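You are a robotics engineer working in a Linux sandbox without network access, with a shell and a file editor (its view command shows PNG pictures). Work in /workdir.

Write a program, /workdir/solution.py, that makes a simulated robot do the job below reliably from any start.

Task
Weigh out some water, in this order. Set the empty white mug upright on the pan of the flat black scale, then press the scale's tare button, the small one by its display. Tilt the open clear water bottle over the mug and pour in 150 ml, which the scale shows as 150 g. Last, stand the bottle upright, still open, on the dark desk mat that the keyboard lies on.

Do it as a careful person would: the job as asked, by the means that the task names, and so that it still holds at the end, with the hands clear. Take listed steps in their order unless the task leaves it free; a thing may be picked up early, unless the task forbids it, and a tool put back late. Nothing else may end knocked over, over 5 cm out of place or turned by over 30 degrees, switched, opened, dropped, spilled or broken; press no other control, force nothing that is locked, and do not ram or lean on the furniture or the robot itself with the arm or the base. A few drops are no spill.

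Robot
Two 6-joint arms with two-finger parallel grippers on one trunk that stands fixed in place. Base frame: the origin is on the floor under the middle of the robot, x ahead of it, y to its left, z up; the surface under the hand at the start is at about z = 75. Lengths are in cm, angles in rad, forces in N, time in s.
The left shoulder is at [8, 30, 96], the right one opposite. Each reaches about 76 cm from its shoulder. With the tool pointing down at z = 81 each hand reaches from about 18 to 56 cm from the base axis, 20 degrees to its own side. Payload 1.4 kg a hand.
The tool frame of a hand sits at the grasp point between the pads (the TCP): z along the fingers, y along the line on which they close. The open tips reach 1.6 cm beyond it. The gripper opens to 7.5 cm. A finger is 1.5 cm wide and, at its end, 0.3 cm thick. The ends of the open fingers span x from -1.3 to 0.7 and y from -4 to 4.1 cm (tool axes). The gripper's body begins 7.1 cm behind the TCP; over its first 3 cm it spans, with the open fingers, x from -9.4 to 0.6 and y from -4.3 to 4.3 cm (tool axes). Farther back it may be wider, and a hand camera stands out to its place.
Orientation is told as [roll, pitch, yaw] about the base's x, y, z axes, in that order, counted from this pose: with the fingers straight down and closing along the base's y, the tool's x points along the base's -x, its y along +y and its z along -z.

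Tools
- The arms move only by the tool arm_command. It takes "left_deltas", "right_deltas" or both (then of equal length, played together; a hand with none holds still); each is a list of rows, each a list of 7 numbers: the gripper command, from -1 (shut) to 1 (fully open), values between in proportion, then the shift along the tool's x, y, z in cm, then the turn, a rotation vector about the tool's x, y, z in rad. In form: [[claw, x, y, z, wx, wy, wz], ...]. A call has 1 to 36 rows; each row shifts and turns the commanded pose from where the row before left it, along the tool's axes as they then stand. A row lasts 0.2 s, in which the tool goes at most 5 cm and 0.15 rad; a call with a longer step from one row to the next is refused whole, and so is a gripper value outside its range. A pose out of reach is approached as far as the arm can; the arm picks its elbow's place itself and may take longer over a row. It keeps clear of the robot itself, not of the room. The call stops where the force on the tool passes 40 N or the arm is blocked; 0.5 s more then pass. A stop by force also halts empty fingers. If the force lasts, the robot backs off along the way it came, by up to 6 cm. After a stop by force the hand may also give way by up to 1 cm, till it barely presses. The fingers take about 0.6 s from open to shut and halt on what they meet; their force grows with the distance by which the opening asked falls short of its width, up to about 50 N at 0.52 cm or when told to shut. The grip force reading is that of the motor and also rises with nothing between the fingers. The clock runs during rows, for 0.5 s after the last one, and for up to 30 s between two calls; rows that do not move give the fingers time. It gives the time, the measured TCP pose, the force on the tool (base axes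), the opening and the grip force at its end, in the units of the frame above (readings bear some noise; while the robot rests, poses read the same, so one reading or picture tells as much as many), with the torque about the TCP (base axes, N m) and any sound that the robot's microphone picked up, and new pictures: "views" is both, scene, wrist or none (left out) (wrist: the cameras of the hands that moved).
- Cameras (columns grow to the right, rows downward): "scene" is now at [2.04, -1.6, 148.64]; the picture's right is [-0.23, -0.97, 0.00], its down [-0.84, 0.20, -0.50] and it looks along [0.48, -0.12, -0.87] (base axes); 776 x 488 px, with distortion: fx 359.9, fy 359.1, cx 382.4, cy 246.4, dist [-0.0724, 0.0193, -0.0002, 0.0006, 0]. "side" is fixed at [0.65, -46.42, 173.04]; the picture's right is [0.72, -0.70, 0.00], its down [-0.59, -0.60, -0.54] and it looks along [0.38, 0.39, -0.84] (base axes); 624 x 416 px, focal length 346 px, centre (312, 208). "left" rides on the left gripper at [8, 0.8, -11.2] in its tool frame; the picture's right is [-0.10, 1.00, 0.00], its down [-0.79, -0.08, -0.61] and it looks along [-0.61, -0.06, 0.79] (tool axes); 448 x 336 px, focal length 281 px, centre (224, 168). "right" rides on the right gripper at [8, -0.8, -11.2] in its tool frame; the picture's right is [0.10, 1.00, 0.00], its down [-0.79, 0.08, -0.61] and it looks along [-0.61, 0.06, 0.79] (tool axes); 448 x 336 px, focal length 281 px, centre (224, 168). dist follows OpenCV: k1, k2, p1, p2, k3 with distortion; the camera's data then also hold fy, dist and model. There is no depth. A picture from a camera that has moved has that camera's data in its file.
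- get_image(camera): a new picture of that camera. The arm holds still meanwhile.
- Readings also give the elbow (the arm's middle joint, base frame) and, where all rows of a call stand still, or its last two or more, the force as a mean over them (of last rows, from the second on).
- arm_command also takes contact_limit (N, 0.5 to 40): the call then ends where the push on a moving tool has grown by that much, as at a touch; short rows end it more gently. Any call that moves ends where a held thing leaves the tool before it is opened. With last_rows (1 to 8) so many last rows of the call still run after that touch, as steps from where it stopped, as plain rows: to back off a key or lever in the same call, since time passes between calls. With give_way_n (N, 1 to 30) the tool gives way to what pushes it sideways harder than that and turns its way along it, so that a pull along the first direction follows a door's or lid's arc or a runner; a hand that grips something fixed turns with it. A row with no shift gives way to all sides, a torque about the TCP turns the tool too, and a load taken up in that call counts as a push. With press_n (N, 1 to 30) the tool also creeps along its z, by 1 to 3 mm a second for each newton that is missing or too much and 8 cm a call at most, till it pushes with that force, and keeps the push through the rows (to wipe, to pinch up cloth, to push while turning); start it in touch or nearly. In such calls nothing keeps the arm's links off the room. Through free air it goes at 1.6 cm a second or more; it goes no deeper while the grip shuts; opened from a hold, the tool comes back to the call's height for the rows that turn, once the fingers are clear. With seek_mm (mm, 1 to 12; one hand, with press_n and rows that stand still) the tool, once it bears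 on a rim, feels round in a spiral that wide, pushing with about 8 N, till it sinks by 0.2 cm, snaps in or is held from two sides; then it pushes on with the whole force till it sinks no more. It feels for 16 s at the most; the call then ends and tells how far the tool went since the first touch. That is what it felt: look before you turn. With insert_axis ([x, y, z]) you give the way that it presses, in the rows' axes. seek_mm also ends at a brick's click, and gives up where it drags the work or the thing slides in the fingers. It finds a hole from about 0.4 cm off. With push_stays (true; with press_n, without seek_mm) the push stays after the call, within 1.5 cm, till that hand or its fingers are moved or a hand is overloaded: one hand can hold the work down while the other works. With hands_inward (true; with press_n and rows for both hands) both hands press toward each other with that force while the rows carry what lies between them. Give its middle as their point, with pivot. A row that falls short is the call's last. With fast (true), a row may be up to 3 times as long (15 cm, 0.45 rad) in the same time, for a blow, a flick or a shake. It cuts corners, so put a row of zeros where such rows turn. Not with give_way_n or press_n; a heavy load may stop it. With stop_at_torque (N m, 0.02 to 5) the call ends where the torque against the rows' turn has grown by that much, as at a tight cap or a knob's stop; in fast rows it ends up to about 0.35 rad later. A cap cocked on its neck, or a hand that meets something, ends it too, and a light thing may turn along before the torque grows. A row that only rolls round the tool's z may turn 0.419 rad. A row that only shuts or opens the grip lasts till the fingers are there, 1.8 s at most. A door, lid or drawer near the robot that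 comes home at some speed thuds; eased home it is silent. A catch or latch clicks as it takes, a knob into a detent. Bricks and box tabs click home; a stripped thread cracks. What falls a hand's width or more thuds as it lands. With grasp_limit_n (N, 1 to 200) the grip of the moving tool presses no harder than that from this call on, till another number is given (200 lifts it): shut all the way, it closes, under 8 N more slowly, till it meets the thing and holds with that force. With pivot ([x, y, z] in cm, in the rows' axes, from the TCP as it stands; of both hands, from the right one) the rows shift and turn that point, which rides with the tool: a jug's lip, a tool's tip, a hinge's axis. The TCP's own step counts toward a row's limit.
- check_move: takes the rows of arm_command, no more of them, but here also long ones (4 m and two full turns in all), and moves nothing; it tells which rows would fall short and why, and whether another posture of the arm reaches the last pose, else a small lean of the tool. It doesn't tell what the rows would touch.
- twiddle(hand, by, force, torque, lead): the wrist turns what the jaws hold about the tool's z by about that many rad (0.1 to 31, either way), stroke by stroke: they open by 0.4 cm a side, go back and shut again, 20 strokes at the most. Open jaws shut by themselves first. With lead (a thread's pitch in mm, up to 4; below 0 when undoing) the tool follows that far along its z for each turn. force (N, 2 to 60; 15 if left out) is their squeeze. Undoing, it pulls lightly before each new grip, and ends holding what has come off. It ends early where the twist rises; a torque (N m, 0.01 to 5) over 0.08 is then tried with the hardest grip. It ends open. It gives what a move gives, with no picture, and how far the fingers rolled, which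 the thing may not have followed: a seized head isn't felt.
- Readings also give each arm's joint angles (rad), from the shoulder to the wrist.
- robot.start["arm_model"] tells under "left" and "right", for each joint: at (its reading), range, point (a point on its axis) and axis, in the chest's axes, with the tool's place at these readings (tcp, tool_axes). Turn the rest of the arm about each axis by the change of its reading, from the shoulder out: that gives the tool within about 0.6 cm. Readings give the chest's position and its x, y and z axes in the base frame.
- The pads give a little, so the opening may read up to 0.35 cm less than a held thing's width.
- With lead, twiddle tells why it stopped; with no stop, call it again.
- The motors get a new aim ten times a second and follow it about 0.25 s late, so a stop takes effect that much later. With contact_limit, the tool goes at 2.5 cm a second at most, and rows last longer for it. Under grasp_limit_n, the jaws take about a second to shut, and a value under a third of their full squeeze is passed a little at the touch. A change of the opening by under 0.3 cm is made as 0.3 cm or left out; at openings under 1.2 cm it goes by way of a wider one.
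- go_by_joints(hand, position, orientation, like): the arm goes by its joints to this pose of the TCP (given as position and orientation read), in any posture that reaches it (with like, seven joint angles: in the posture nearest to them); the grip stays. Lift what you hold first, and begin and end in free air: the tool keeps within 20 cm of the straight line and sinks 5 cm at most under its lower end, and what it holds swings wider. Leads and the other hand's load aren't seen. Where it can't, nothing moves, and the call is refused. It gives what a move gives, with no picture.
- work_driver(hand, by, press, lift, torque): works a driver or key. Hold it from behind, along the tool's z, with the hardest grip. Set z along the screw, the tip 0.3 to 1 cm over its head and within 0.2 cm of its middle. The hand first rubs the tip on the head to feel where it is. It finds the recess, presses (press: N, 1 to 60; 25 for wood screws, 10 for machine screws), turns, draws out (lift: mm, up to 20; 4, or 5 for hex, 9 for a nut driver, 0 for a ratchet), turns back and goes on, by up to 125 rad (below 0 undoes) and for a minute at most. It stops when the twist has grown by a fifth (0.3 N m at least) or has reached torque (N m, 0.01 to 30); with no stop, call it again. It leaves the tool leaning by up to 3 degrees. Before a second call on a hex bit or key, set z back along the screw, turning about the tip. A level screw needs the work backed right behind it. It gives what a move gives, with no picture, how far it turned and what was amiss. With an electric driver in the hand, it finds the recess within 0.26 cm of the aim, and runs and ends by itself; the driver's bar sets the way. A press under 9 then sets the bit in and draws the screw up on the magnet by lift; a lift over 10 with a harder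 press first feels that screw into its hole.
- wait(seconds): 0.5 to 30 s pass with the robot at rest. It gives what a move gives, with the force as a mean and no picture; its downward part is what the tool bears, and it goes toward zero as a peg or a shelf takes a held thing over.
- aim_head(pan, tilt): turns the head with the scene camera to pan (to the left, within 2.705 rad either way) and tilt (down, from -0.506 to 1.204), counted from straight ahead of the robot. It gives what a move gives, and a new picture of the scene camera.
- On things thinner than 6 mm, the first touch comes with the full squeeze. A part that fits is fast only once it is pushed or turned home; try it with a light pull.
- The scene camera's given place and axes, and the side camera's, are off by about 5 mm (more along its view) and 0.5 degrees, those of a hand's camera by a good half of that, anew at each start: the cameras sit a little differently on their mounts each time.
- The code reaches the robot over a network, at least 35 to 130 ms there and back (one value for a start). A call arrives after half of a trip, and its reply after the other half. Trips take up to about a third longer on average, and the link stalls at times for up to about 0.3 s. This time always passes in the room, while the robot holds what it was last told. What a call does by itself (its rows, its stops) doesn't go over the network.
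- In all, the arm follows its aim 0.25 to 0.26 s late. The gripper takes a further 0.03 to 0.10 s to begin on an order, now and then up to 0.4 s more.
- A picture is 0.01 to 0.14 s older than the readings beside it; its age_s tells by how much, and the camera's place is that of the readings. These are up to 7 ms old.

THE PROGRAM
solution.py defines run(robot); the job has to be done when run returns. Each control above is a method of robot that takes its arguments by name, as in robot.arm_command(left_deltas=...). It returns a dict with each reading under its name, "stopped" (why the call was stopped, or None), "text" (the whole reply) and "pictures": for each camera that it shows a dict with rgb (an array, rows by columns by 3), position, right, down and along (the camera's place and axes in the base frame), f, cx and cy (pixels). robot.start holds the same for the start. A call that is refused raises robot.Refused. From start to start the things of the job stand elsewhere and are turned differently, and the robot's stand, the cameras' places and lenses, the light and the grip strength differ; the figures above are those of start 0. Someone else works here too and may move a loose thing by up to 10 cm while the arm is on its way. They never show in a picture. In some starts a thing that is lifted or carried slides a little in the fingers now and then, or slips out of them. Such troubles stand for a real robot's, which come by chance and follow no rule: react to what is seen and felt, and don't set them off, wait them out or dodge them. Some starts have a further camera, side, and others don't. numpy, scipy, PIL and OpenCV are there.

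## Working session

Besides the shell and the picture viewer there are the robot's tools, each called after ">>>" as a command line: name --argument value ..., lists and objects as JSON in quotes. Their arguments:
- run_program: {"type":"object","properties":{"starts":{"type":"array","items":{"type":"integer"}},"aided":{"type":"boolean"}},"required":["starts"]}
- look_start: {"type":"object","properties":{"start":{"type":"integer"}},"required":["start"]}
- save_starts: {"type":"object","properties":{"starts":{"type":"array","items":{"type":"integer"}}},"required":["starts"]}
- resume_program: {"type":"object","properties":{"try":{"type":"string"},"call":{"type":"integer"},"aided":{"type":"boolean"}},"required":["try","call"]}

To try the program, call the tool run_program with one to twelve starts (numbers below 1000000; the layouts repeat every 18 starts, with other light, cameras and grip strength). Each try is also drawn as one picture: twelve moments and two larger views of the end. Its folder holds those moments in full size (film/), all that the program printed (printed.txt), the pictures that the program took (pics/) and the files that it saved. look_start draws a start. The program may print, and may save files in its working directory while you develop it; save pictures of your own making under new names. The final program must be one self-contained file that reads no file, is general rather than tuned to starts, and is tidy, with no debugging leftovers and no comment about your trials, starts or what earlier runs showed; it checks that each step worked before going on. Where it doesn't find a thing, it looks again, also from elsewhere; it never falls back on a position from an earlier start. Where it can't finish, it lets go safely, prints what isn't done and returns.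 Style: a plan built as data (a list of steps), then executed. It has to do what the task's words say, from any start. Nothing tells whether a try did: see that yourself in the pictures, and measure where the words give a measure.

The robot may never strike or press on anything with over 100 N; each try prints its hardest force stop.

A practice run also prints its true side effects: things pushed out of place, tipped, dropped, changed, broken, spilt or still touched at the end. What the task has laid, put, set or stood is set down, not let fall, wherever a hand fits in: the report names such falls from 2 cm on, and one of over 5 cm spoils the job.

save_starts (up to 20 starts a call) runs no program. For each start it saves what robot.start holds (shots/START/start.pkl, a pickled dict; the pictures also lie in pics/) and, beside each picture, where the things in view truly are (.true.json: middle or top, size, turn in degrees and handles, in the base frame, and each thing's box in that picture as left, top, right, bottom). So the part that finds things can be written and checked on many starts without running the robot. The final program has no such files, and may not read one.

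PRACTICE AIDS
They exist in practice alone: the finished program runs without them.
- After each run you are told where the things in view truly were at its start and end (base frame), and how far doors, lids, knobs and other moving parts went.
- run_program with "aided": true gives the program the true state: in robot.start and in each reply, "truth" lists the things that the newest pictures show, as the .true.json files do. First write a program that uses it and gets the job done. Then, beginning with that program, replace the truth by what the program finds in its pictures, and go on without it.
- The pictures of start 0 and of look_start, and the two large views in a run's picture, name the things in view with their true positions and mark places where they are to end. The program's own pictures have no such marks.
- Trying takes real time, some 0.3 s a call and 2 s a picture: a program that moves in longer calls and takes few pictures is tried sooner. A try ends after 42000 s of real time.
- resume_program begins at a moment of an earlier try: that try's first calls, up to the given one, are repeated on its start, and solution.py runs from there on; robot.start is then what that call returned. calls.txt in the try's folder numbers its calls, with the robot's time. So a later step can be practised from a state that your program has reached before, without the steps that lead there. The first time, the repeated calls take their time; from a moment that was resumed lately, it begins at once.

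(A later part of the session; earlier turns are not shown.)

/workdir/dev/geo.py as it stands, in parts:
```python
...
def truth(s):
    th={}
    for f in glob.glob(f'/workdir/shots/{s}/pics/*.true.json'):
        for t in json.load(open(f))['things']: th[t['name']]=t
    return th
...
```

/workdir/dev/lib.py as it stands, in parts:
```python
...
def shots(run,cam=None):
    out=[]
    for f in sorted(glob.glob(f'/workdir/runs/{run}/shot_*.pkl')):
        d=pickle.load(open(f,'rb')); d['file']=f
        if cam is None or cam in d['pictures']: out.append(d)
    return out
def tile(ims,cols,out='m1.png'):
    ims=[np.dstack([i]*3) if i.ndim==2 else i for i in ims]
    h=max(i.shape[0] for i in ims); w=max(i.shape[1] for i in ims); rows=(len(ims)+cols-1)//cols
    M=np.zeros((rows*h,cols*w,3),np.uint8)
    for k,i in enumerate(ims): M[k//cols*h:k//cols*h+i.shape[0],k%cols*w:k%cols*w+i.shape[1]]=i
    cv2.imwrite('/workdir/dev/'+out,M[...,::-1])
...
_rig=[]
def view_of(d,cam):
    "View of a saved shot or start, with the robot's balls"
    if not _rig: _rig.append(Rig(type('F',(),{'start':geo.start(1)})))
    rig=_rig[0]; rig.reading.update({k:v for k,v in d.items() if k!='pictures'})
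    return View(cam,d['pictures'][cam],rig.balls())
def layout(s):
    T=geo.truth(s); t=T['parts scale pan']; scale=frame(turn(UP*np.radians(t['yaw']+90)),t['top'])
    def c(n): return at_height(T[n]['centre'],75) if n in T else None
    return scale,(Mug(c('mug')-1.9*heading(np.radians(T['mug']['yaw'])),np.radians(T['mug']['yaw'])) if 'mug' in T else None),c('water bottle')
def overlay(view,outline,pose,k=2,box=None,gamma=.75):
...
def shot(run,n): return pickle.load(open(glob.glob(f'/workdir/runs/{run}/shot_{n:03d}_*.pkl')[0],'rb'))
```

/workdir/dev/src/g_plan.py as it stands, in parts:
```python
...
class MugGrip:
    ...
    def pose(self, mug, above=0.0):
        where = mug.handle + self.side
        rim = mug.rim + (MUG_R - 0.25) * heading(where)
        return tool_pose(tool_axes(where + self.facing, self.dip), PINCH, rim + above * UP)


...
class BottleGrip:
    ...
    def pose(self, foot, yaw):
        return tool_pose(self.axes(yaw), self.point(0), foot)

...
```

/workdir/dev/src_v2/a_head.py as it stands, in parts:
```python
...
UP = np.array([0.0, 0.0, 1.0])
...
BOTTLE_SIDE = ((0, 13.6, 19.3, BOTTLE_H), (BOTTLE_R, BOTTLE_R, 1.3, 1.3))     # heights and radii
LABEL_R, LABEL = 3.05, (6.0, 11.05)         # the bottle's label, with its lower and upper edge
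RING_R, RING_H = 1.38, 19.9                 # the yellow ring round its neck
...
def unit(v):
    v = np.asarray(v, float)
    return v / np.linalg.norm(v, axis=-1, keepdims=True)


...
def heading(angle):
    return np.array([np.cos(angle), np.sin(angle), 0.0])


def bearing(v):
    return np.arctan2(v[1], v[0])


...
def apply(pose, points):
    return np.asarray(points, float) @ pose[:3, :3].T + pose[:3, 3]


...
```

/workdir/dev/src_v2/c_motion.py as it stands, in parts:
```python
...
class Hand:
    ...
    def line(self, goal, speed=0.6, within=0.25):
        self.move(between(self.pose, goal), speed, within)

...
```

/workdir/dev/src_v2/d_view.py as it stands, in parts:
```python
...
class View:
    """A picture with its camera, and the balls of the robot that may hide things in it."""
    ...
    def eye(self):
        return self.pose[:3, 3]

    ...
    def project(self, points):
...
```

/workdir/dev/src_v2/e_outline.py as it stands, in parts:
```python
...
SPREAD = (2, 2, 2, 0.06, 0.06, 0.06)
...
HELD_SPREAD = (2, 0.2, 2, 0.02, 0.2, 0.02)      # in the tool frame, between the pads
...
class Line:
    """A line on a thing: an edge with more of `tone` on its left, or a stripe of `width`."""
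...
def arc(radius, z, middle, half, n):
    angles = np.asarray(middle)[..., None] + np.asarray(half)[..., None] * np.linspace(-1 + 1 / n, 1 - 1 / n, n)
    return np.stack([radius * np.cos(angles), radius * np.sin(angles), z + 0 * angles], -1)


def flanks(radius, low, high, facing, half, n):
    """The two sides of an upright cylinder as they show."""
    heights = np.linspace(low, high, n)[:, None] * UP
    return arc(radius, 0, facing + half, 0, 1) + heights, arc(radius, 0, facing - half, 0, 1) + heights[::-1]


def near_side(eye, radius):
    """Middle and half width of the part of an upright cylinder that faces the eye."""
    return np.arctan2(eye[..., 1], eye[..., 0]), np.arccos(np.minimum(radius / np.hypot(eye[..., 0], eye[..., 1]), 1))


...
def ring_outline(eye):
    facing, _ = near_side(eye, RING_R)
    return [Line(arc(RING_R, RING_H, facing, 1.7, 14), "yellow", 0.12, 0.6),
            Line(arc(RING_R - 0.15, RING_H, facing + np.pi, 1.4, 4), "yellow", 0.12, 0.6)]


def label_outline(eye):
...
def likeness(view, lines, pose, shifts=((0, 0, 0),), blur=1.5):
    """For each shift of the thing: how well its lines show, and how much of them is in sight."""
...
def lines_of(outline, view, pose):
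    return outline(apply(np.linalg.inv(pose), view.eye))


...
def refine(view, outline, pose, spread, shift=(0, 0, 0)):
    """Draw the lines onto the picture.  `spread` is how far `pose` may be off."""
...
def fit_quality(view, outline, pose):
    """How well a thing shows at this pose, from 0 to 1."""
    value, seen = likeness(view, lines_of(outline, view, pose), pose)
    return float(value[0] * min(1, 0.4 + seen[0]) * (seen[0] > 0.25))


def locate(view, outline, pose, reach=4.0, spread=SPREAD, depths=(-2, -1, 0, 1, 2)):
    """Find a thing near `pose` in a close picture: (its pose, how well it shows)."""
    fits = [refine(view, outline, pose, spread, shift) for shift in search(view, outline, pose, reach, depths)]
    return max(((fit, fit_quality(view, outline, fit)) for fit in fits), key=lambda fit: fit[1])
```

View /workdir/dev/m1.png

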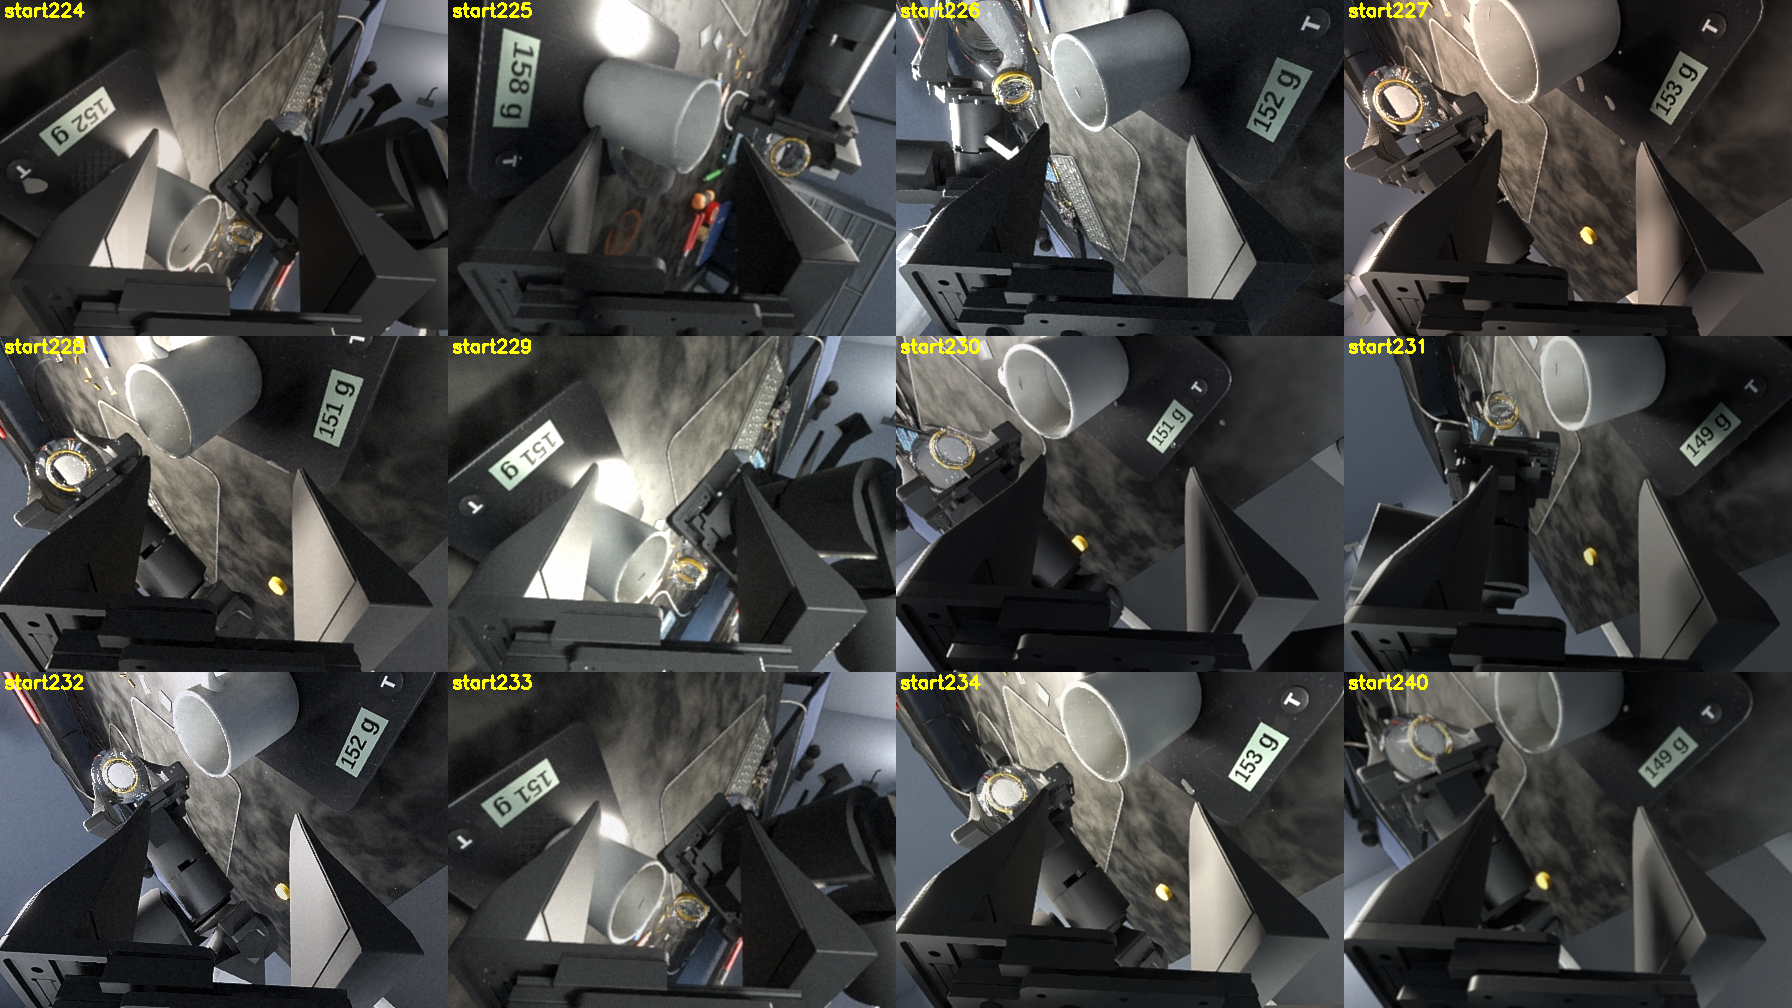

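```bash
cd /workdir/dev; grep -E "NUDGE|READ|SLIDE bottle" ../runs/024_start225/log.txt | tail -36 | cut -c1-170; cat > /tmp/o.py <<'EOF'
import sys; sys.path.insert(0,'/workdir/dev')
from lib import *
run='024_start231'; ims=[]
for n in (62,64,66,69,72,75,104,115):
    _,exp,found,q=pickle.load(open(f'/workdir/runs/{run}/fit_{n:03d}_bottle_outline.pkl','rb')); v=view_of(shot(run,n),'left')
    ims.append(overlay(v,bottle_outline,found,1)); print(n,q,np.linalg.norm((v.eye-found[:3,3])[:2]).round(2),v.eye,v.pose[:3,2])
tile(ims,4)
EOF
python3 /tmp/o.py
```

```text
#121    READ 0 exp 1 true tilt None
      NUDGE t 148.3 cmd 78.41 meas 78.41 step [2.] miss [ 0.02  0.13 -0.12] off [ 1.28  0.4  -2.25]
#123    SLIDE bottle q 0.80 [0. 0. 0.] [ 0.  0. -0.] seat [ 0.04  0.07 -1.36]
#124    READ 3 exp 0 true tilt None
      NUDGE t 149.4 cmd 80.13 meas 80.13 step [2.] miss [ 0.03  0.14 -0.13] off [ 1.26  0.37 -2.23]
#126    SLIDE bottle q 0.77 [0. 0. 0.] [ 0.  0. -0.] seat [ 0.04  0.07 -1.36]
#127    READ 14 exp 3 true tilt None
      NUDGE t 150.6 cmd 81.93 meas 81.93 step [0.44] miss [ 0.04  0.17 -0.01] off [ 1.25  0.35 -2.23]
#129    SLIDE bottle q 0.79 [0. 0. 0.] [ 0.  0. -0.] seat [ 0.04  0.07 -1.36]
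#130    READ 27 exp 30 true tilt None
      NUDGE t 151.8 cmd 82.82 meas 82.82 step [0.66] miss [-0.    0.17 -0.1 ] off [ 1.24  0.33 -2.24]
#132    SLIDE bottle q 0.78 [0. 0. 0.] [ 0.  0. -0.] seat [ 0.04  0.07 -1.36]
#133    READ 40 exp 39 true tilt None
      NUDGE t 152.9 cmd 83.28 meas 83.28 step [0.75] miss [ 0.02  0.19 -0.07] off [ 1.23  0.32 -2.25]
#135    SLIDE bottle q 0.80 [0. 0. 0.] [ 0.  0. -0.] seat [ 0.04  0.07 -1.36]
#136    READ 57 exp 55 true tilt None
      NUDGE t 154.1 cmd 84.74 meas 84.74 step [0.36] miss [ 0.07  0.25 -0.11] off [ 1.2   0.32 -2.3 ]
#138    SLIDE bottle q 0.79 [0. 0. 0.] [ 0.  0. -0.] seat [ 0.04  0.07 -1.36]
#139    READ 71 exp 72 true tilt None
      NUDGE t 155.4 cmd 85.25 meas 85.25 step [0.84] miss [ 0.09  0.27 -0.2 ] off [ 1.18  0.31 -2.34]
#141    SLIDE bottle q 0.80 [0. 0. 0.] [ 0.  0. -0.] seat [ 0.04  0.07 -1.36]
#142    READ 89 exp 84 true tilt None
      NUDGE t 156.6 cmd 86.16 meas 86.16 step [0.55] miss [ 0.01  0.26 -0.24] off [ 1.16  0.29 -2.39]
#144    SLIDE bottle q 0.80 [0. 0. 0.] [ 0.  0. -0.] seat [ 0.04  0.07 -1.36]
#145    READ 108 exp 104 true tilt None
      NUDGE t 157.8 cmd 87.31 meas 87.31 step [0.01] miss [ 0.01  0.18 -0.33] off [ 1.14  0.25 -2.4 ]
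#147    SLIDE bottle q 0.78 [0. 0. 0.] [ 0.  0. -0.] seat [ 0.04  0.07 -1.36]
#148    READ 127 exp 128 true tilt None
      NUDGE t 159.0 cmd 88.71 meas 88.71 step [-0.56] miss [ 0.02  0.18 -0.57] off [ 1.13  0.27 -2.38]
#150    SLIDE bottle q 0.79 [0. 0. 0.] [ 0.  0. -0.] seat [ 0.04  0.07 -1.36]
#151    READ 148 exp 143 true tilt None
      NUDGE t 160.2 cmd 88.86 meas 88.86 step [ 0.  0. -6. -4.] miss [ 0.02  0.17 -0.55] off [ 1.13  0.27 -2.38]
#154    READ 158 exp 150 true tilt None
#156    READ 158 exp 150 true tilt None
#159    SLIDE bottle q 0.61 [0. 0. 0.] [ 0.  0. -0.] seat [ 0.04  0.07 -1.36]
#163    SLIDE bottle q 0.59 [0. 0. 0.] [ 0.  0. -0.] seat [ 0.04  0.07 -1.36]
62 0.6189392459008002 24.09 [28.98 32.26 81.64] [ 0.56 -0.77  0.31]
64 0.6043403994652533 20.38 [31.43 29.69 80.95] [ 0.56 -0.77  0.29]
66 0.786949331110174 14.93 [33.97 26.95 80.46] [ 0.56 -0.78  0.29]
69 0.734697421391805 18.23 [32.79 27.89 80.97] [ 0.58 -0.77  0.26]
72 0.6721814762462269 14.81 [33.41 26.39 80.43] [ 0.57 -0.77  0.28]
75 0.7267632484436035 18.4 [32.57 27.86 80.92] [ 0.57 -0.78  0.26]
104 0.6842996535762664 20.62 [31.52 29.61 80.71] [ 0.57 -0.76  0.31]
115 0.6647677951388888 16.15 [32.59 27.85 80.82] [ 0.58 -0.77  0.27]
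```

View /workdir/dev/m1.png

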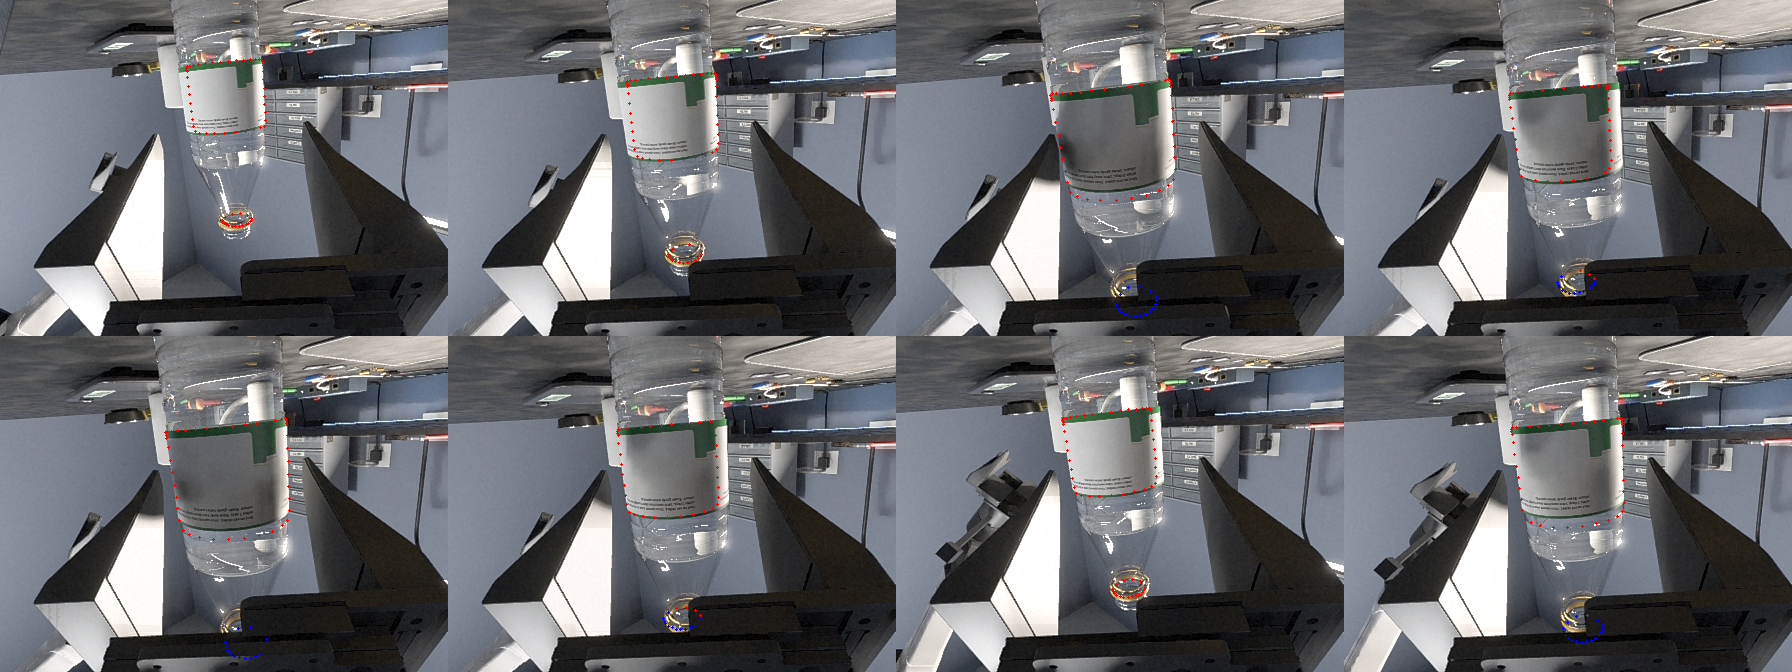

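```bash
cd /workdir/dev; cat > t44.py <<'EOF'
from lib import *
def vert(eye):
    L=label_outline(eye); return ring_outline(eye)+L[:2]
for run in sorted(os.path.basename(r) for p in sys.argv[1:] for r in glob.glob(f'/workdir/runs/{p}*')):
    F=sorted(glob.glob(f'/workdir/runs/{run}/fit_*_bottle_outline.pkl'))[:3]; row=[]
    s=int(run.split('start')[1]); yaw=geo.truth(s%18).get('water bottle',{}).get('yaw',np.nan)
    for f in F:
        n=int(os.path.basename(f)[4:7]); _,exp,found,q=pickle.load(open(f,'rb')); d=shot(run,n); v=view_of(d,list(d['pictures'])[0] if len(d['pictures'])==1 else 'left')
        P=refine(v,vert,found,SPREAD); eye=apply(np.linalg.inv(P),v.eye); R=np.arange(2.4,3.9,.025); res=[]
        for r in R:
            fa,half=near_side(eye,r); res.append([likeness(v,[Line(p,'green',.6)],P,blur=1.0)[0][0] for p in flanks(r,LABEL[0]+.1,LABEL[0]+.35,fa,half,3)])
        a,b=R[np.argmax(res,0)]; row.append(f'd{np.hypot(*eye[:2]):.0f} q{fit_quality(v,vert,P):.2f} r {(a+b)/2:.2f}({a-b:+.1f})')
    if F: print(run.ljust(14),f'rel {(np.degrees(bearing(v.eye-found[:3,3]))-yaw)%360:4.0f}',' | '.join(row),'w',shots(run)[-4]['left_gripper_width'],flush=True)
EOF
python3 t44.py 014 015 019 024
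```

```text
014_start11    rel  102 d26 q0.77 r 3.35(+0.1) | d19 q0.45 r 3.10(-0.2) | d22 q0.84 r 3.35(+0.1) w 5.7
014_start12    rel  356 d31 q0.59 r 3.52(+0.1) | d24 q0.79 r 2.91(+1.0) | d20 q0.85 r 2.90(+1.0) w 5.85
014_start13    rel   95 d27 q0.80 r 3.36(+0.3) | d24 q0.86 r 3.36(+0.2) | d20 q0.85 r 3.36(+0.1) w 5.75
014_start14    rel   62 d30 q0.76 r 2.87(-0.9) | d24 q0.80 r 2.94(-1.1) | d20 q0.85 r 3.37(-0.3) w 5.62
014_start15    rel  121 d31 q0.67 r 3.46(+0.1) | d24 q0.78 r 3.42(-0.1) | d20 q0.86 r 3.39(-0.2) w 5.68
014_start16    rel   40 d31 q0.73 r 3.22(-0.2) | d25 q0.82 r 3.30(-0.3) | d21 q0.87 r 3.30(-0.3) w 5.8
014_start17    rel   34 d32 q0.74 r 3.32(+0.0) | d30 q0.78 r 3.26(+0.3) | d24 q0.84 r 3.29(+0.1) w 5.67
015_start37    rel  199 d26 q0.84 r 3.36(-0.2) | d20 q0.74 r 3.35(-0.1) | d16 q0.65 r 3.17(-0.6) w 5.74
015_start39    rel   82 d26 q0.81 r 3.44(-0.1) | d20 q0.79 r 3.42(-0.3) | d15 q0.68 r 3.04(+0.1) w 5.96
015_start40    rel  182 d31 q0.73 r 3.40(+0.1) | d25 q0.79 r 3.39(+0.0) | d20 q0.91 r 3.16(-0.5) w 5.7
015_start41    rel  116 d30 q0.69 r 3.44(+0.2) | d24 q0.82 r 3.35(-0.0) | d21 q0.82 r 3.34(-0.0) w 6.02
015_start42    rel  201 d31 q0.67 r 3.21(+0.2) | d24 q0.78 r 3.31(-0.1) | d21 q0.85 r 3.32(-0.1) w 5.85
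015_start46    rel  342 d10 q0.72 r 3.10(-0.1) | d11 q0.77 r 3.44(+0.4) | d9 q0.60 r 3.11(-0.3) w 7.5
019_start100   rel  358 d12 q0.89 r 3.04(-0.0) | d13 q0.87 r 3.15(-0.0) | d10 q0.84 r 3.12(-0.0) w 5.91
019_start1000  rel  353 d12 q0.90 r 3.10(+0.0) | d13 q0.86 r 3.15(-0.0) | d10 q0.85 r 2.94(-0.4) w 5.73
019_start64    rel  354 d11 q0.81 r 3.10(+0.0) | d13 q0.84 r 3.16(-0.1) | d10 q0.77 r 3.15(-0.0) w 6.0
019_start82    rel   12 d21 q0.74 r 2.75(+0.4) | d17 q0.63 r 3.00(+0.4) | d23 q0.62 r 3.26(-0.2) w 5.91
024_start224   rel  357 d22 q0.77 r 2.96(+1.0) | d20 q0.76 r 2.92(+0.7) | d14 q0.73 r 2.59(+0.2) w 5.83
024_start225   rel  170 d23 q0.85 r 3.34(-0.4) | d20 q0.84 r 3.37(-0.5) | d17 q0.80 r 3.47(-0.4) w 5.69
024_start226   rel  357 d15 q0.65 r 2.77(-0.7) | d14 q0.62 r 3.21(-0.2) | d12 q0.79 r 3.37(+0.4) w 5.89
024_start227   rel  103 d30 q0.73 r 3.34(+0.4) | d25 q0.76 r 3.42(+0.1) | d21 q0.74 r 3.36(+0.1) w 5.82
024_start228   rel  345 d31 q0.58 r 3.39(+0.3) | d24 q0.73 r 3.42(-0.2) | d20 q0.83 r 3.55(-0.4) w 5.67
024_start229   rel   95 d22 q0.73 r 3.32(+0.0) | d15 q0.61 r 3.04(-0.1) | d16 q0.54 r 3.00(+0.3) w 5.88
024_start230   rel   73 d30 q0.71 r 3.40(+0.0) | d25 q0.72 r 3.47(+0.1) | d20 q0.87 r 3.39(-0.2) w 5.63
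024_start231   rel  121 d31 q0.71 r 3.40(+0.1) | d24 q0.80 r 3.41(-0.1) | d21 q0.86 r 3.42(-0.2) w 5.9
024_start232   rel   53 d30 q0.68 r 3.20(-0.6) | d25 q0.78 r 3.22(-0.7) | d20 q0.86 r 3.19(-0.7) w 5.89
024_start233   rel   29 d31 q0.73 r 3.25(+0.2) | d24 q0.90 r 3.26(+0.0) | d20 q0.85 r 3.29(+0.1) w 5.78
024_start234   rel  226 d26 q0.65 r 2.92(-0.5) | d19 q0.59 r 2.75(-0.5) | d19 q0.84 r 2.97(-0.4) w 5.66
024_start240   rel  202 d31 q0.77 r 3.21(+0.3) | d24 q0.81 r 3.32(-0.1) | d20 q0.90 r 3.31(-0.2) w 5.74
```

```bash
cd /workdir/dev; cat > t45.py <<'EOF'
from lib import *
print(geo.truth(1)['water bottle'])
def vert(eye):
    L=label_outline(eye); return ring_outline(eye)+L[:2]
rows=[]
for run in sorted(os.path.basename(r) for p in sys.argv[1:] for r in glob.glob(f'/workdir/runs/{p}*')):
    F=sorted(glob.glob(f'/workdir/runs/{run}/fit_*_bottle_outline.pkl'))[:3]
    s=int(run.split('start')[1]); foot=layout(s%18)[2]
    for f in F:
        n=int(os.path.basename(f)[4:7]); _,exp,found,q=pickle.load(open(f,'rb')); d=shot(run,n); v=view_of(d,'left')
        if foot is None or np.linalg.norm((found[:3,3]-foot)[:2])>4 or v.eye[2]>86: continue
        P=refine(v,vert,found,SPREAD); eye=apply(np.linalg.inv(P),v.eye)
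        if fit_quality(v,vert,P)<.7: continue
        fa,half=near_side(eye,3.2); H=np.arange(-.8,.8,.02)
        def best(z,tone,w=0,sg=1,R=LABEL_R): return z+H[np.argmax([likeness(v,[Line(arc(R,z+h,fa,sg*.4*half,10),tone,1.5,w)],P,blur=1.0)[0][0] for h in H])]
        rows.append((np.hypot(*eye[:2]),np.hypot(*(v.eye-foot)[:2]),eye[2],v.eye[2]-75,best(6,'green'),best(11.05,'light',0,-1),best(RING_H,'yellow',.6,1,RING_R)))
R=np.array(rows); 
for lo,hi in((17,22),(22,27),(27,35)):
    r=R[(R[:,0]>lo)&(R[:,0]<hi)]; print(len(r),np.median(r,0),'diff',np.median(r[:,0]-r[:,1]).round(2),np.std(r[:,0]-r[:,1]).round(2))
EOF
python3 t45.py 014 015 024
```

```text
{'name': 'water bottle', 'centre': [42.4, 16.8, 85.6], 'size': [6.4, 6.4, 21.3], 'yaw': -88.0, 'tilt': 0, 'foot_top_z': [75.0, 96.3], 'box': [0, 65, 117, 264]}
22 [20.42 19.56  6.33  6.29  6.02 11.03 19.97] diff 0.88 0.53
22 [24.35 23.41  7.15  6.73  6.04 11.01 19.96] diff 1.05 0.68
10 [30.88 29.7   8.7   7.67  6.08 11.   19.99] diff 1.19 0.65
```

```bash
cd /workdir/dev; grep -n "LABEL" src/*.py | cut -c1-150; cat > t46.py <<'EOF'
from lib import *
import lib
from scipy.optimize import minimize
D=[]
for run in sorted(os.path.basename(r) for p in ('014','015','019','024') for r in glob.glob(f'/workdir/runs/{p}*')):
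    s=int(run.split('start')[1]); foot=layout(s%18)[2]
    for f in sorted(glob.glob(f'/workdir/runs/{run}/fit_*_bottle_outline.pkl'))[:5]:
        n=int(os.path.basename(f)[4:7]); _,exp,found,q=pickle.load(open(f,'rb')); d=shot(run,n)
        if 'pick_bottle' not in d['tag'] or q<.55: continue
        v=view_of(d,'left'); D.append((run,v,found,foot))
D=D[::2]
def score(r,lo,hi,show=False):
    lib.LABEL_R,lib.LABEL=r,(lo,hi); Q=[];E=[]
    for run,v,P,foot in D:
        ray=unit(P[:3,3]+8*UP-v.eye)
        fits=[refine(v,bottle_outline,P,SPREAD,k*ray) for k in(-.8,.8)]; q=[fit_quality(v,bottle_outline,p) for p in fits]; F=fits[int(np.argmax(q))]
        e=np.hypot(*(apply(F,8*UP)-v.eye)[:2])-np.hypot(*(v.eye-foot)[:2]) if foot is not None else 9
        Q.append(max(q)); E.append((e,F[2,3]-75,v.eye[2]>86,np.linalg.norm(apply(fits[0],8*UP)-apply(fits[1],8*UP))))
    E=np.array(E); Q=np.array(Q); ok=abs(E[:,0])<3; low=E[:,2]==0
    print(r,lo,hi,'q low %.3f high %.3f'%(Q[low].mean(),Q[~low].mean()),'dist err %.2f sd %.2f'%(E[ok&low,0].mean(),E[ok&low,0].std()),'z %.2f'%E[low,1].mean(),'ambig %.2f'%E[:,3].mean(),flush=True)
print(len(D))
for a in eval(sys.argv[1]): score(*a)
EOF
export OMP_NUM_THREADS=1; time python3 t46.py "[(3.05,6,11.05),(3.15,6,11.05),(3.25,6,11.05),(3.35,6,11.05),(3.2,6.3,11.2),(3.2,6.6,11.4),(3.2,6.6,11.6),(3.1,6.6,11.4),(3.05,7,11.7)]"
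```

```text
src/a_head.py:26:LABEL_R, LABEL = 3.05, (6.0, 11.05)         # the bottle's label, with its lower and upper edge
src/e_outline.py:72:    facing, half = near_side(eye, LABEL_R)
src/e_outline.py:73:    low, high = LABEL
src/e_outline.py:74:    sides = flanks(LABEL_R, low + 0.8, high - 0.3, facing, half, 7)
src/e_outline.py:75:    return [Line(arc(LABEL_R, low, facing, 0.9 * half, 14), "green", 0.22),
src/e_outline.py:76:            Line(arc(LABEL_R, high, facing, -0.9 * half, 10), "light", 0.25),
src/e_outline.py:77:            *(Line(p, "green", 0.2) for p in flanks(LABEL_R, low + 0.1, low + 0.35, facing, half, 3)),
src/e_outline.py:87:    facing, half = near_side(eye, LABEL_R)
src/e_outline.py:88:    return [*label_outline(eye), Line(arc(LABEL_R, LABEL[1] + 0.1, facing, 0.85 * half, 10), "green", 0.1, 0.25)]
src/f_find.py:37:    band = feet[:, None] + arc(LABEL_R, LABEL[0] + 0.4, near_side(view.eye - feet, LABEL_R)[0], 1.0, 9)
59
3.05 6 11.05 q low 0.673 high 0.756 dist err 0.39 sd 1.02 z 0.10 ambig 0.09
3.15 6 11.05 q low 0.689 high 0.757 dist err 0.46 sd 0.93 z 0.08 ambig 0.38
3.25 6 11.05 q low 0.702 high 0.764 dist err 0.59 sd 0.76 z 0.08 ambig 0.49
3.35 6 11.05 q low 0.741 high 0.746 dist err 0.87 sd 0.68 z 0.10 ambig 0.64
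3.2 6.3 11.2 q low 0.676 high 0.758 dist err -0.06 sd 0.89 z -0.19 ambig 0.51
3.2 6.6 11.4 q low 0.610 high 0.744 dist err 0.00 sd 0.80 z -0.20 ambig 0.56
3.2 6.6 11.6 q low 0.505 high 0.743 dist err -0.04 sd 0.95 z -0.14 ambig 0.78
3.1 6.6 11.4 q low 0.575 high 0.742 dist err -0.25 sd 0.77 z -0.25 ambig 0.56
3.05 7 11.7 q low 0.429 high 0.651 dist err -0.53 sd 0.92 z -0.25 ambig 0.79
real	0m16.265s
user	0m16.024s
sys	0m0.169s
```

```bash
cd /workdir/dev; cat > t47.py <<'EOF'
from lib import *
import lib
D=[];H=[]
for run in sorted(os.path.basename(r) for p in ('014','015','019','024') for r in glob.glob(f'/workdir/runs/{p}*')):
    s=int(run.split('start')[1]); foot=layout(s%18)[2]
    for f in sorted(glob.glob(f'/workdir/runs/{run}/fit_*_bottle_outline.pkl'))[:5]:
        n=int(os.path.basename(f)[4:7]); _,exp,found,q=pickle.load(open(f,'rb')); d=shot(run,n)
        if 'pick_bottle' not in d['tag'] or q<.55: continue
        v=view_of(d,'left'); D.append((run,v,exp,found,foot))
    F=[f for f in sorted(glob.glob(f'/workdir/runs/{run}/held_*.pkl')) if 'bottle' in pickle.load(open(f,'rb'))[0]]
    for f in (F[1],F[3],F[-6]) if len(F)>8 else ():
        n=int(os.path.basename(f)[5:8]); _,exp,found,q=pickle.load(open(f,'rb')); d=shot(run,n); v=View('left',d['pictures']['left']); v.pose=_rig[0].hands['left'].camera if 0 else lib._rig[0].hands['left'].camera; H.append((v,found))
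def score(r,lo,hi):
    lib.LABEL_R,lib.LABEL=r,(lo,hi); Q=[];E=[]
    for run,v,X,P,foot in D:
        F,q=locate(v,bottle_outline,X)
        e=np.hypot(*(apply(F,8*UP)-v.eye)[:2])-np.hypot(*(v.eye-foot)[:2]) if foot is not None else 9
        Q.append(q); E.append((e,F[2,3]-75,v.eye[2]>86,hash(run)%100003,np.hypot(*(apply(F,8*UP)-v.eye)[:2])))
    E=np.array(E); Q=np.array(Q); ok=abs(E[:,0])<3.5; low=E[:,2]==0
    w=np.concatenate([E[ok&(E[:,3]==k),0]-E[ok&(E[:,3]==k),0].mean() for k in set(E[ok,3])])
    h=[locate(v,held_bottle_outline,P,2.2,HELD_SPREAD,(-1,0,1)) for v,P in H]; hq=np.array([a[1] for a in h]); hs=np.array([apply(a[0],9*UP) for a in h])
    print(r,lo,hi,'q low %.3f high %.3f'%(Q[low].mean(),Q[~low].mean()),'dist err %.2f near %.2f sd %.2f within %.2f max %.1f'%(E[ok&low,0].mean(),E[ok&low&(E[:,4]<18),0].mean(),E[ok&low,0].std(),w.std(),abs(w).max()),'z %.2f'%E[low,1].mean(),'| held q %.3f p10 %.2f'%(hq.mean(),np.percentile(hq,10)),'seat',hs.mean(0),flush=True)
print(len(D),len(H))
for a in eval(sys.argv[1]): score(*a)
EOF
export OMP_NUM_THREADS=1 OPENBLAS_NUM_THREADS=1; python3 t47.py "[(3.05,6,11.05),(3.2,6,11.05),(3.35,6,11.05),(3.2,6.55,11.4),(3.2,6.3,11.2)]" > /tmp/a.txt & python3 t47.py "[(3.28,6.3,11.25),(3.1,7,11.7),(3.15,6.55,11.4),(3.2,6.55,11.3),(3.2,6.55,11.5)]" > /tmp/b.txt; wait; cat /tmp/a.txt /tmp/b.txt
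```

```text
117 84
3.05 6 11.05 q low 0.668 high 0.726 dist err 0.40 near -0.34 sd 1.03 within 0.62 max 1.7 z 0.06 | held q 0.629 p10 0.46 seat [-0.08 -0.05 -0.45]
3.2 6 11.05 q low 0.688 high 0.746 dist err 0.45 near 0.33 sd 0.78 within 0.40 max 1.1 z 0.04 | held q 0.616 p10 0.42 seat [-0.39 -0.07 -0.1 ]
3.35 6 11.05 q low 0.746 high 0.759 dist err 0.94 near 0.84 sd 0.65 within 0.17 max 0.6 z 0.06 | held q 0.544 p10 0.44 seat [-0.59 -0.1   0.27]
3.2 6.55 11.4 q low 0.725 high 0.750 dist err -0.00 near -0.00 sd 0.66 within 0.21 max 0.6 z -0.48 | held q 0.557 p10 0.44 seat [-0.03 -0.07 -0.09]
3.2 6.3 11.2 q low 0.715 high 0.749 dist err 0.12 near 0.12 sd 0.67 within 0.21 max 0.7 z -0.26 | held q 0.576 p10 0.44 seat [-0.19 -0.08 -0.14]
117 84
3.28 6.3 11.25 q low 0.740 high 0.769 dist err 0.48 near 0.43 sd 0.67 within 0.17 max 0.6 z -0.23 | held q 0.542 p10 0.44 seat [-0.2  -0.1   0.06]
3.1 7 11.7 q low 0.714 high 0.763 dist err -0.62 near -0.48 sd 0.66 within 0.28 max 0.9 z -0.91 | held q 0.544 p10 0.43 seat [ 0.55 -0.07 -0.18]
3.15 6.55 11.4 q low 0.695 high 0.753 dist err -0.17 near -0.07 sd 0.64 within 0.25 max 0.7 z -0.49 | held q 0.592 p10 0.43 seat [ 0.03 -0.06 -0.17]
3.2 6.55 11.3 q low 0.808 high 0.776 dist err -0.11 near -0.08 sd 0.63 within 0.16 max 0.6 z -0.48 | held q 0.524 p10 0.44 seat [ 0.01 -0.08 -0.03]
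3.2 6.55 11.5 q low 0.676 high 0.738 dist err 0.10 near 0.22 sd 0.80 within 0.41 max 1.8 z -0.44 | held q 0.600 p10 0.45 seat [-0.04 -0.06 -0.02]
```

```bash
cd /workdir/dev; cat > /tmp/o.py <<'EOF'
import sys; sys.path.insert(0,'/workdir/dev')
from lib import *
import lib
lib.LABEL_R,lib.LABEL=3.2,(6.55,11.3)
ims=[]
for run in ('024_start227','024_start231','024_start233','015_start40','014_start15','024_start240'):
    f=sorted(glob.glob(f'/workdir/runs/{run}/fit_*_bottle_outline.pkl'))[0]; n=int(os.path.basename(f)[4:7])
    _,exp,found,q=pickle.load(open(f,'rb')); v=view_of(shot(run,n),'left'); P,q=locate(v,bottle_outline,exp)
    eye=apply(np.linalg.inv(P),v.eye); h=heading(bearing(eye)); l=np.cross(UP,h); k=36
    Z=np.arange(23,-2,-1/k); X=np.arange(-4,4,1/k); r=np.interp(Z,*BOTTLE_SIDE)[:,None]; dep=np.sqrt(np.maximum(r**2-X**2,0))
    pts=X[None,:,None]*l+dep[...,None]*h+Z[:,None,None]*UP
    im=cv2.remap(v.rgb,v.project(apply(P,pts)).astype(np.float32),None,cv2.INTER_CUBIC)
    for z in (0,6.55,11.3,19.9,21.3): cv2.line(im,(134,int((23-z)*k)),(154,int((23-z)*k)),(255,0,0),1)
    for z in range(23): cv2.line(im,(0,int((23-z)*k)),(8+12*(z%5==0),int((23-z)*k)),(255,255,0),1)
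    ims.append(im); print(q,eye)
tile(ims,6)
EOF
python3 /tmp/o.py
```

```text
0.6948641500165386 [-9.79 27.03  8.8 ]
0.7633383966261341 [-18.34  23.27   8.34]
0.8037015853389617 [-14.43  25.97   9.74]
0.7976744867140247 [-11.02  27.46   7.76]
0.7415179591025075 [-17.68  23.78   8.75]
0.7765528155911353 [-13.85  25.86   8.37]
```

View /workdir/dev/m1.png

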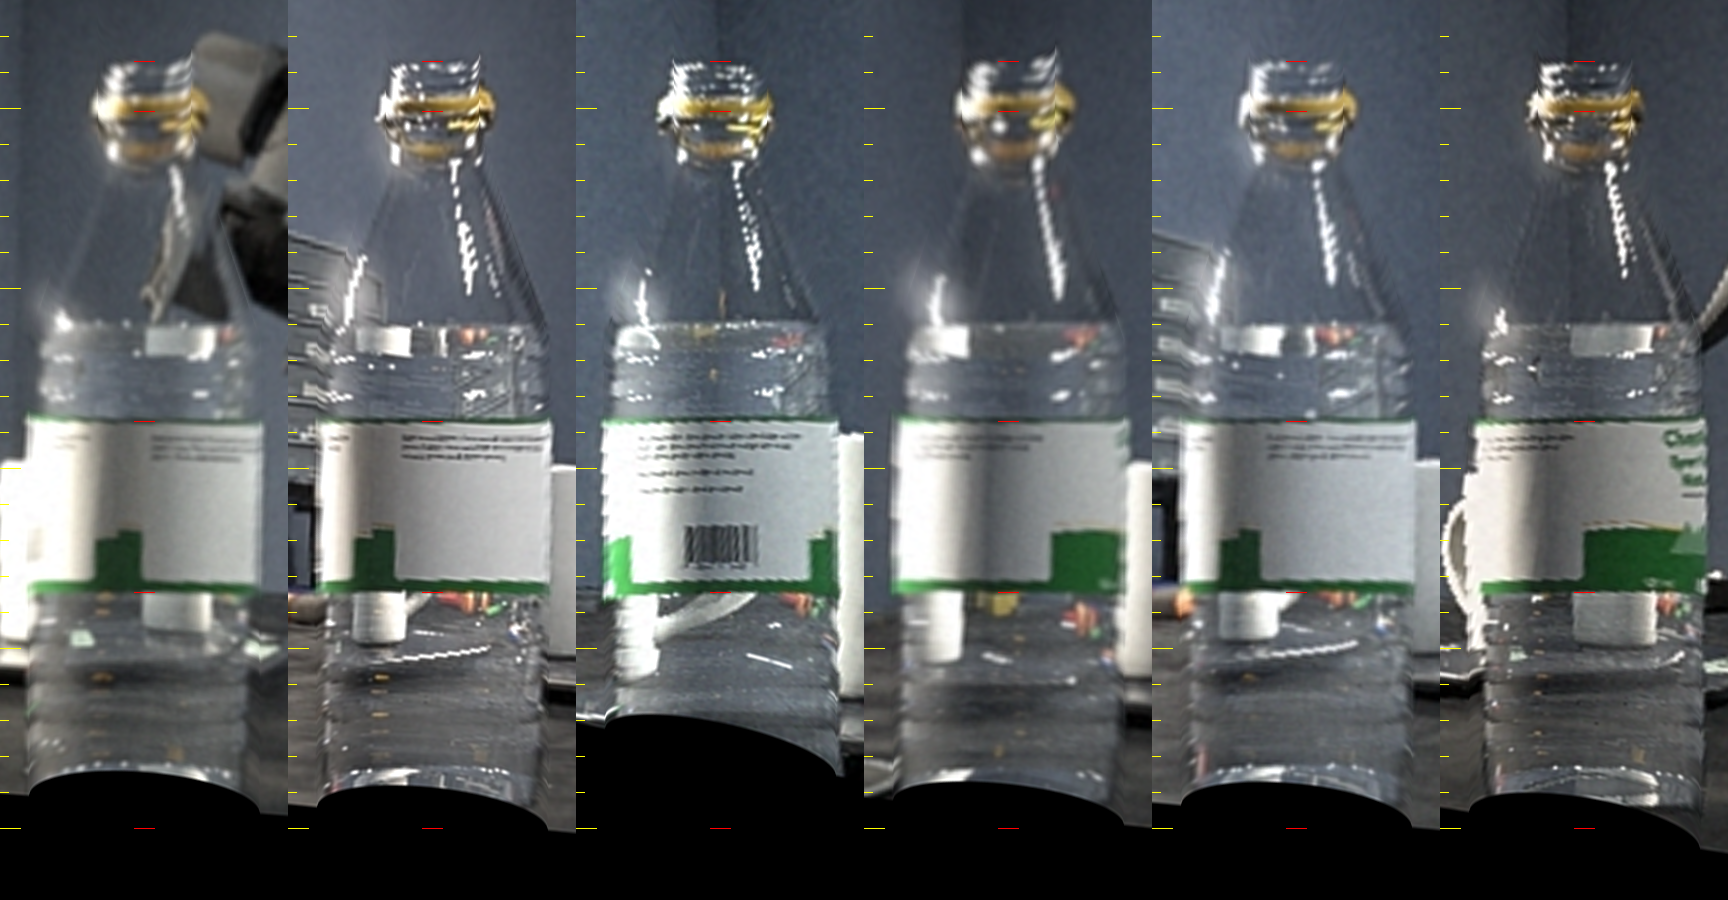

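```bash
cd /workdir/dev; cat > /tmp/o.py <<'EOF'
import sys; sys.path.insert(0,'/workdir/dev')
from lib import *
import lib
ims=[]
for run in ('024_start227','024_start231','024_start226','024_start240'):
    F=[f for f in sorted(glob.glob(f'/workdir/runs/{run}/held_*.pkl')) if 'bottle' in pickle.load(open(f,'rb'))[0]]
    for f,par in ((F[1],(3.05,(6,11.05))),(F[1],(3.2,(6.55,11.3))),(F[-6],(3.05,(6,11.05))),(F[-6],(3.2,(6.55,11.3)))):
        lib.LABEL_R,lib.LABEL=par
        n=int(os.path.basename(f)[5:8]); _,exp,found,q=pickle.load(open(f,'rb')); d=shot(run,n); view_of(d,'left'); v=View('left',d['pictures']['left']); v.pose=lib._rig[0].hands['left'].camera
        P,q=locate(v,held_bottle_outline,found,2.2,HELD_SPREAD,(-1,0,1)); im=overlay(v,held_bottle_outline,P,1)
        cv2.putText(im,f'{q:.2f}',(4,20),0,.7,(255,255,0),2); ims.append(im); print(run,q,[round(float(likeness(v,[l],P)[0][0]),2) for l in lines_of(held_bottle_outline,v,P)],apply(P,9*UP))
tile(ims,4)
EOF
python3 /tmp/o.py; sed -n 25,45p src/f_find.py
```

```text
024_start227 0.5989109321876809 [0.88, 0.56, 0.98, 0.03, 0.8, 0.3, 0.37] [-0.63 -0.12  0.57]
024_start227 0.5742515987820096 [0.81, 0.45, 0.05, 1.0, 0.75, 0.61, 0.24] [ 0.03 -0.06  0.44]
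024_start227 0.6929607391357422 [0.89, 0.84, 1.0, 0.74, 0.36, 0.58, 0.47] [-0.29  0.03  0.39]
024_start227 0.5069815671002423 [0.89, 0.56, -0.5, 0.09, 0.48, 0.3, 0.5] [0.22 0.1  0.3 ]
024_start231 0.6245057141339337 [0.68, 0.72, 0.55, 0.7, 0.73, 0.73, 0.31] [-0.41  0.31  0.18]
024_start231 0.5113154164067021 [0.67, 0.45, 0.51, 0.66, 0.77, 0.82, -0.09] [-0.14  0.3   0.96]
024_start231 0.7185905597828053 [0.79, 0.92, 0.87, -0.31, 0.64, 0.82, 0.67] [-0.41  0.34  0.16]
024_start231 0.5112361907958984 [0.67, 0.48, 0.07, 0.24, 0.41, 0.55, 0.58] [-0.18  0.29  0.25]
024_start226 0.4635467529296875 [0.05, 0.97, 0.12, 0.27, 0.91, 0.94, 0.06] [-0.86  0.14  0.72]
024_start226 0.4760584301418728 [0.06, 0.98, 0.04, 0.21, 0.96, 0.97, 0.09] [-1.39  0.12  1.38]
024_start226 0.4608319953635887 [0.22, 0.79, 0.13, 0.01, 1.0, 0.78, 0.11] [-1.35  0.21  0.89]
024_start226 0.45299208605730973 [0.2, 0.79, 0.15, 0.06, 1.0, 0.73, 0.1] [-1.91  0.18  1.53]
024_start240 0.6671550892017506 [0.68, 0.83, 0.19, 0.24, 0.9, 0.81, 0.49] [ 0.51 -0.14 -1.45]
024_start240 0.5289994345770942 [0.39, 0.36, 0.73, 0.27, 0.88, 0.76, 0.49] [ 0.34 -0.16 -1.19]
024_start240 0.7442718082004123 [0.79, 0.82, -0.1, 0.7, 0.76, 0.85, 0.79] [ 0.53 -0.11 -1.47]
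024_start240 0.6466731318721065 [0.76, 0.5, 1.0, 0.72, 0.74, 0.54, 0.52] [ 0.52 -0.1  -1.23]

def bottle_score(view, feet):
    """The same for the bottle: a yellow ring, with a hole if seen from above, or else with a label below it."""
    score, yellow = np.zeros(len(feet)), view.tones["yellow"]
    yellow = cv2.dilate(yellow - cv2.GaussianBlur(yellow, (0, 0), 12), np.ones((7, 7)))
    likely = view.shows(feet + RING_H * UP) & (sample(yellow, view.project(feet + RING_H * UP)) > 0.07)
    feet = feet[likely]
    rings = (feet + RING_H * UP)[:, None]
    on, facing = rings + circle(0, RING_R, 12), rings + circle(0, 2.9, 12) @ view.pose[:3, :3].T
    ring, beside = np.percentile(view.at("yellow", on), 30, 1), np.percentile(view.at("yellow", facing), 70, 1)
    hole = ramp((ring - view.at("yellow", rings[:, 0])) / np.maximum(ring - beside, 0.05), 0.15, 0.6)
    hole *= ramp(view.at("grey", on).mean(1) / (view.at("grey", rings[:, 0]) + 1), 0.85, 1.05)
    band = feet[:, None] + arc(LABEL_R, LABEL[0] + 0.4, near_side(view.eye - feet, LABEL_R)[0], 1.0, 9)
    green = view.at("green", band).mean(1) - view.at("green", band - 2.5 * UP).mean(1)
    edges, _ = likeness(view, label_outline(view.eye - feet), np.eye(4), feet, 1.8)
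    label = ramp(edges, 0.1, 0.5) + ramp(green, 0.01, 0.1)
    steep = ramp(unit(view.eye - feet)[:, 2], np.sin(np.radians(55)), np.sin(np.radians(72)))
    score[likely] = ramp(ring - beside, 0.03, 0.14) * (0.15 + 0.85 * np.maximum(steep * hole, label / 2))
    return score
```

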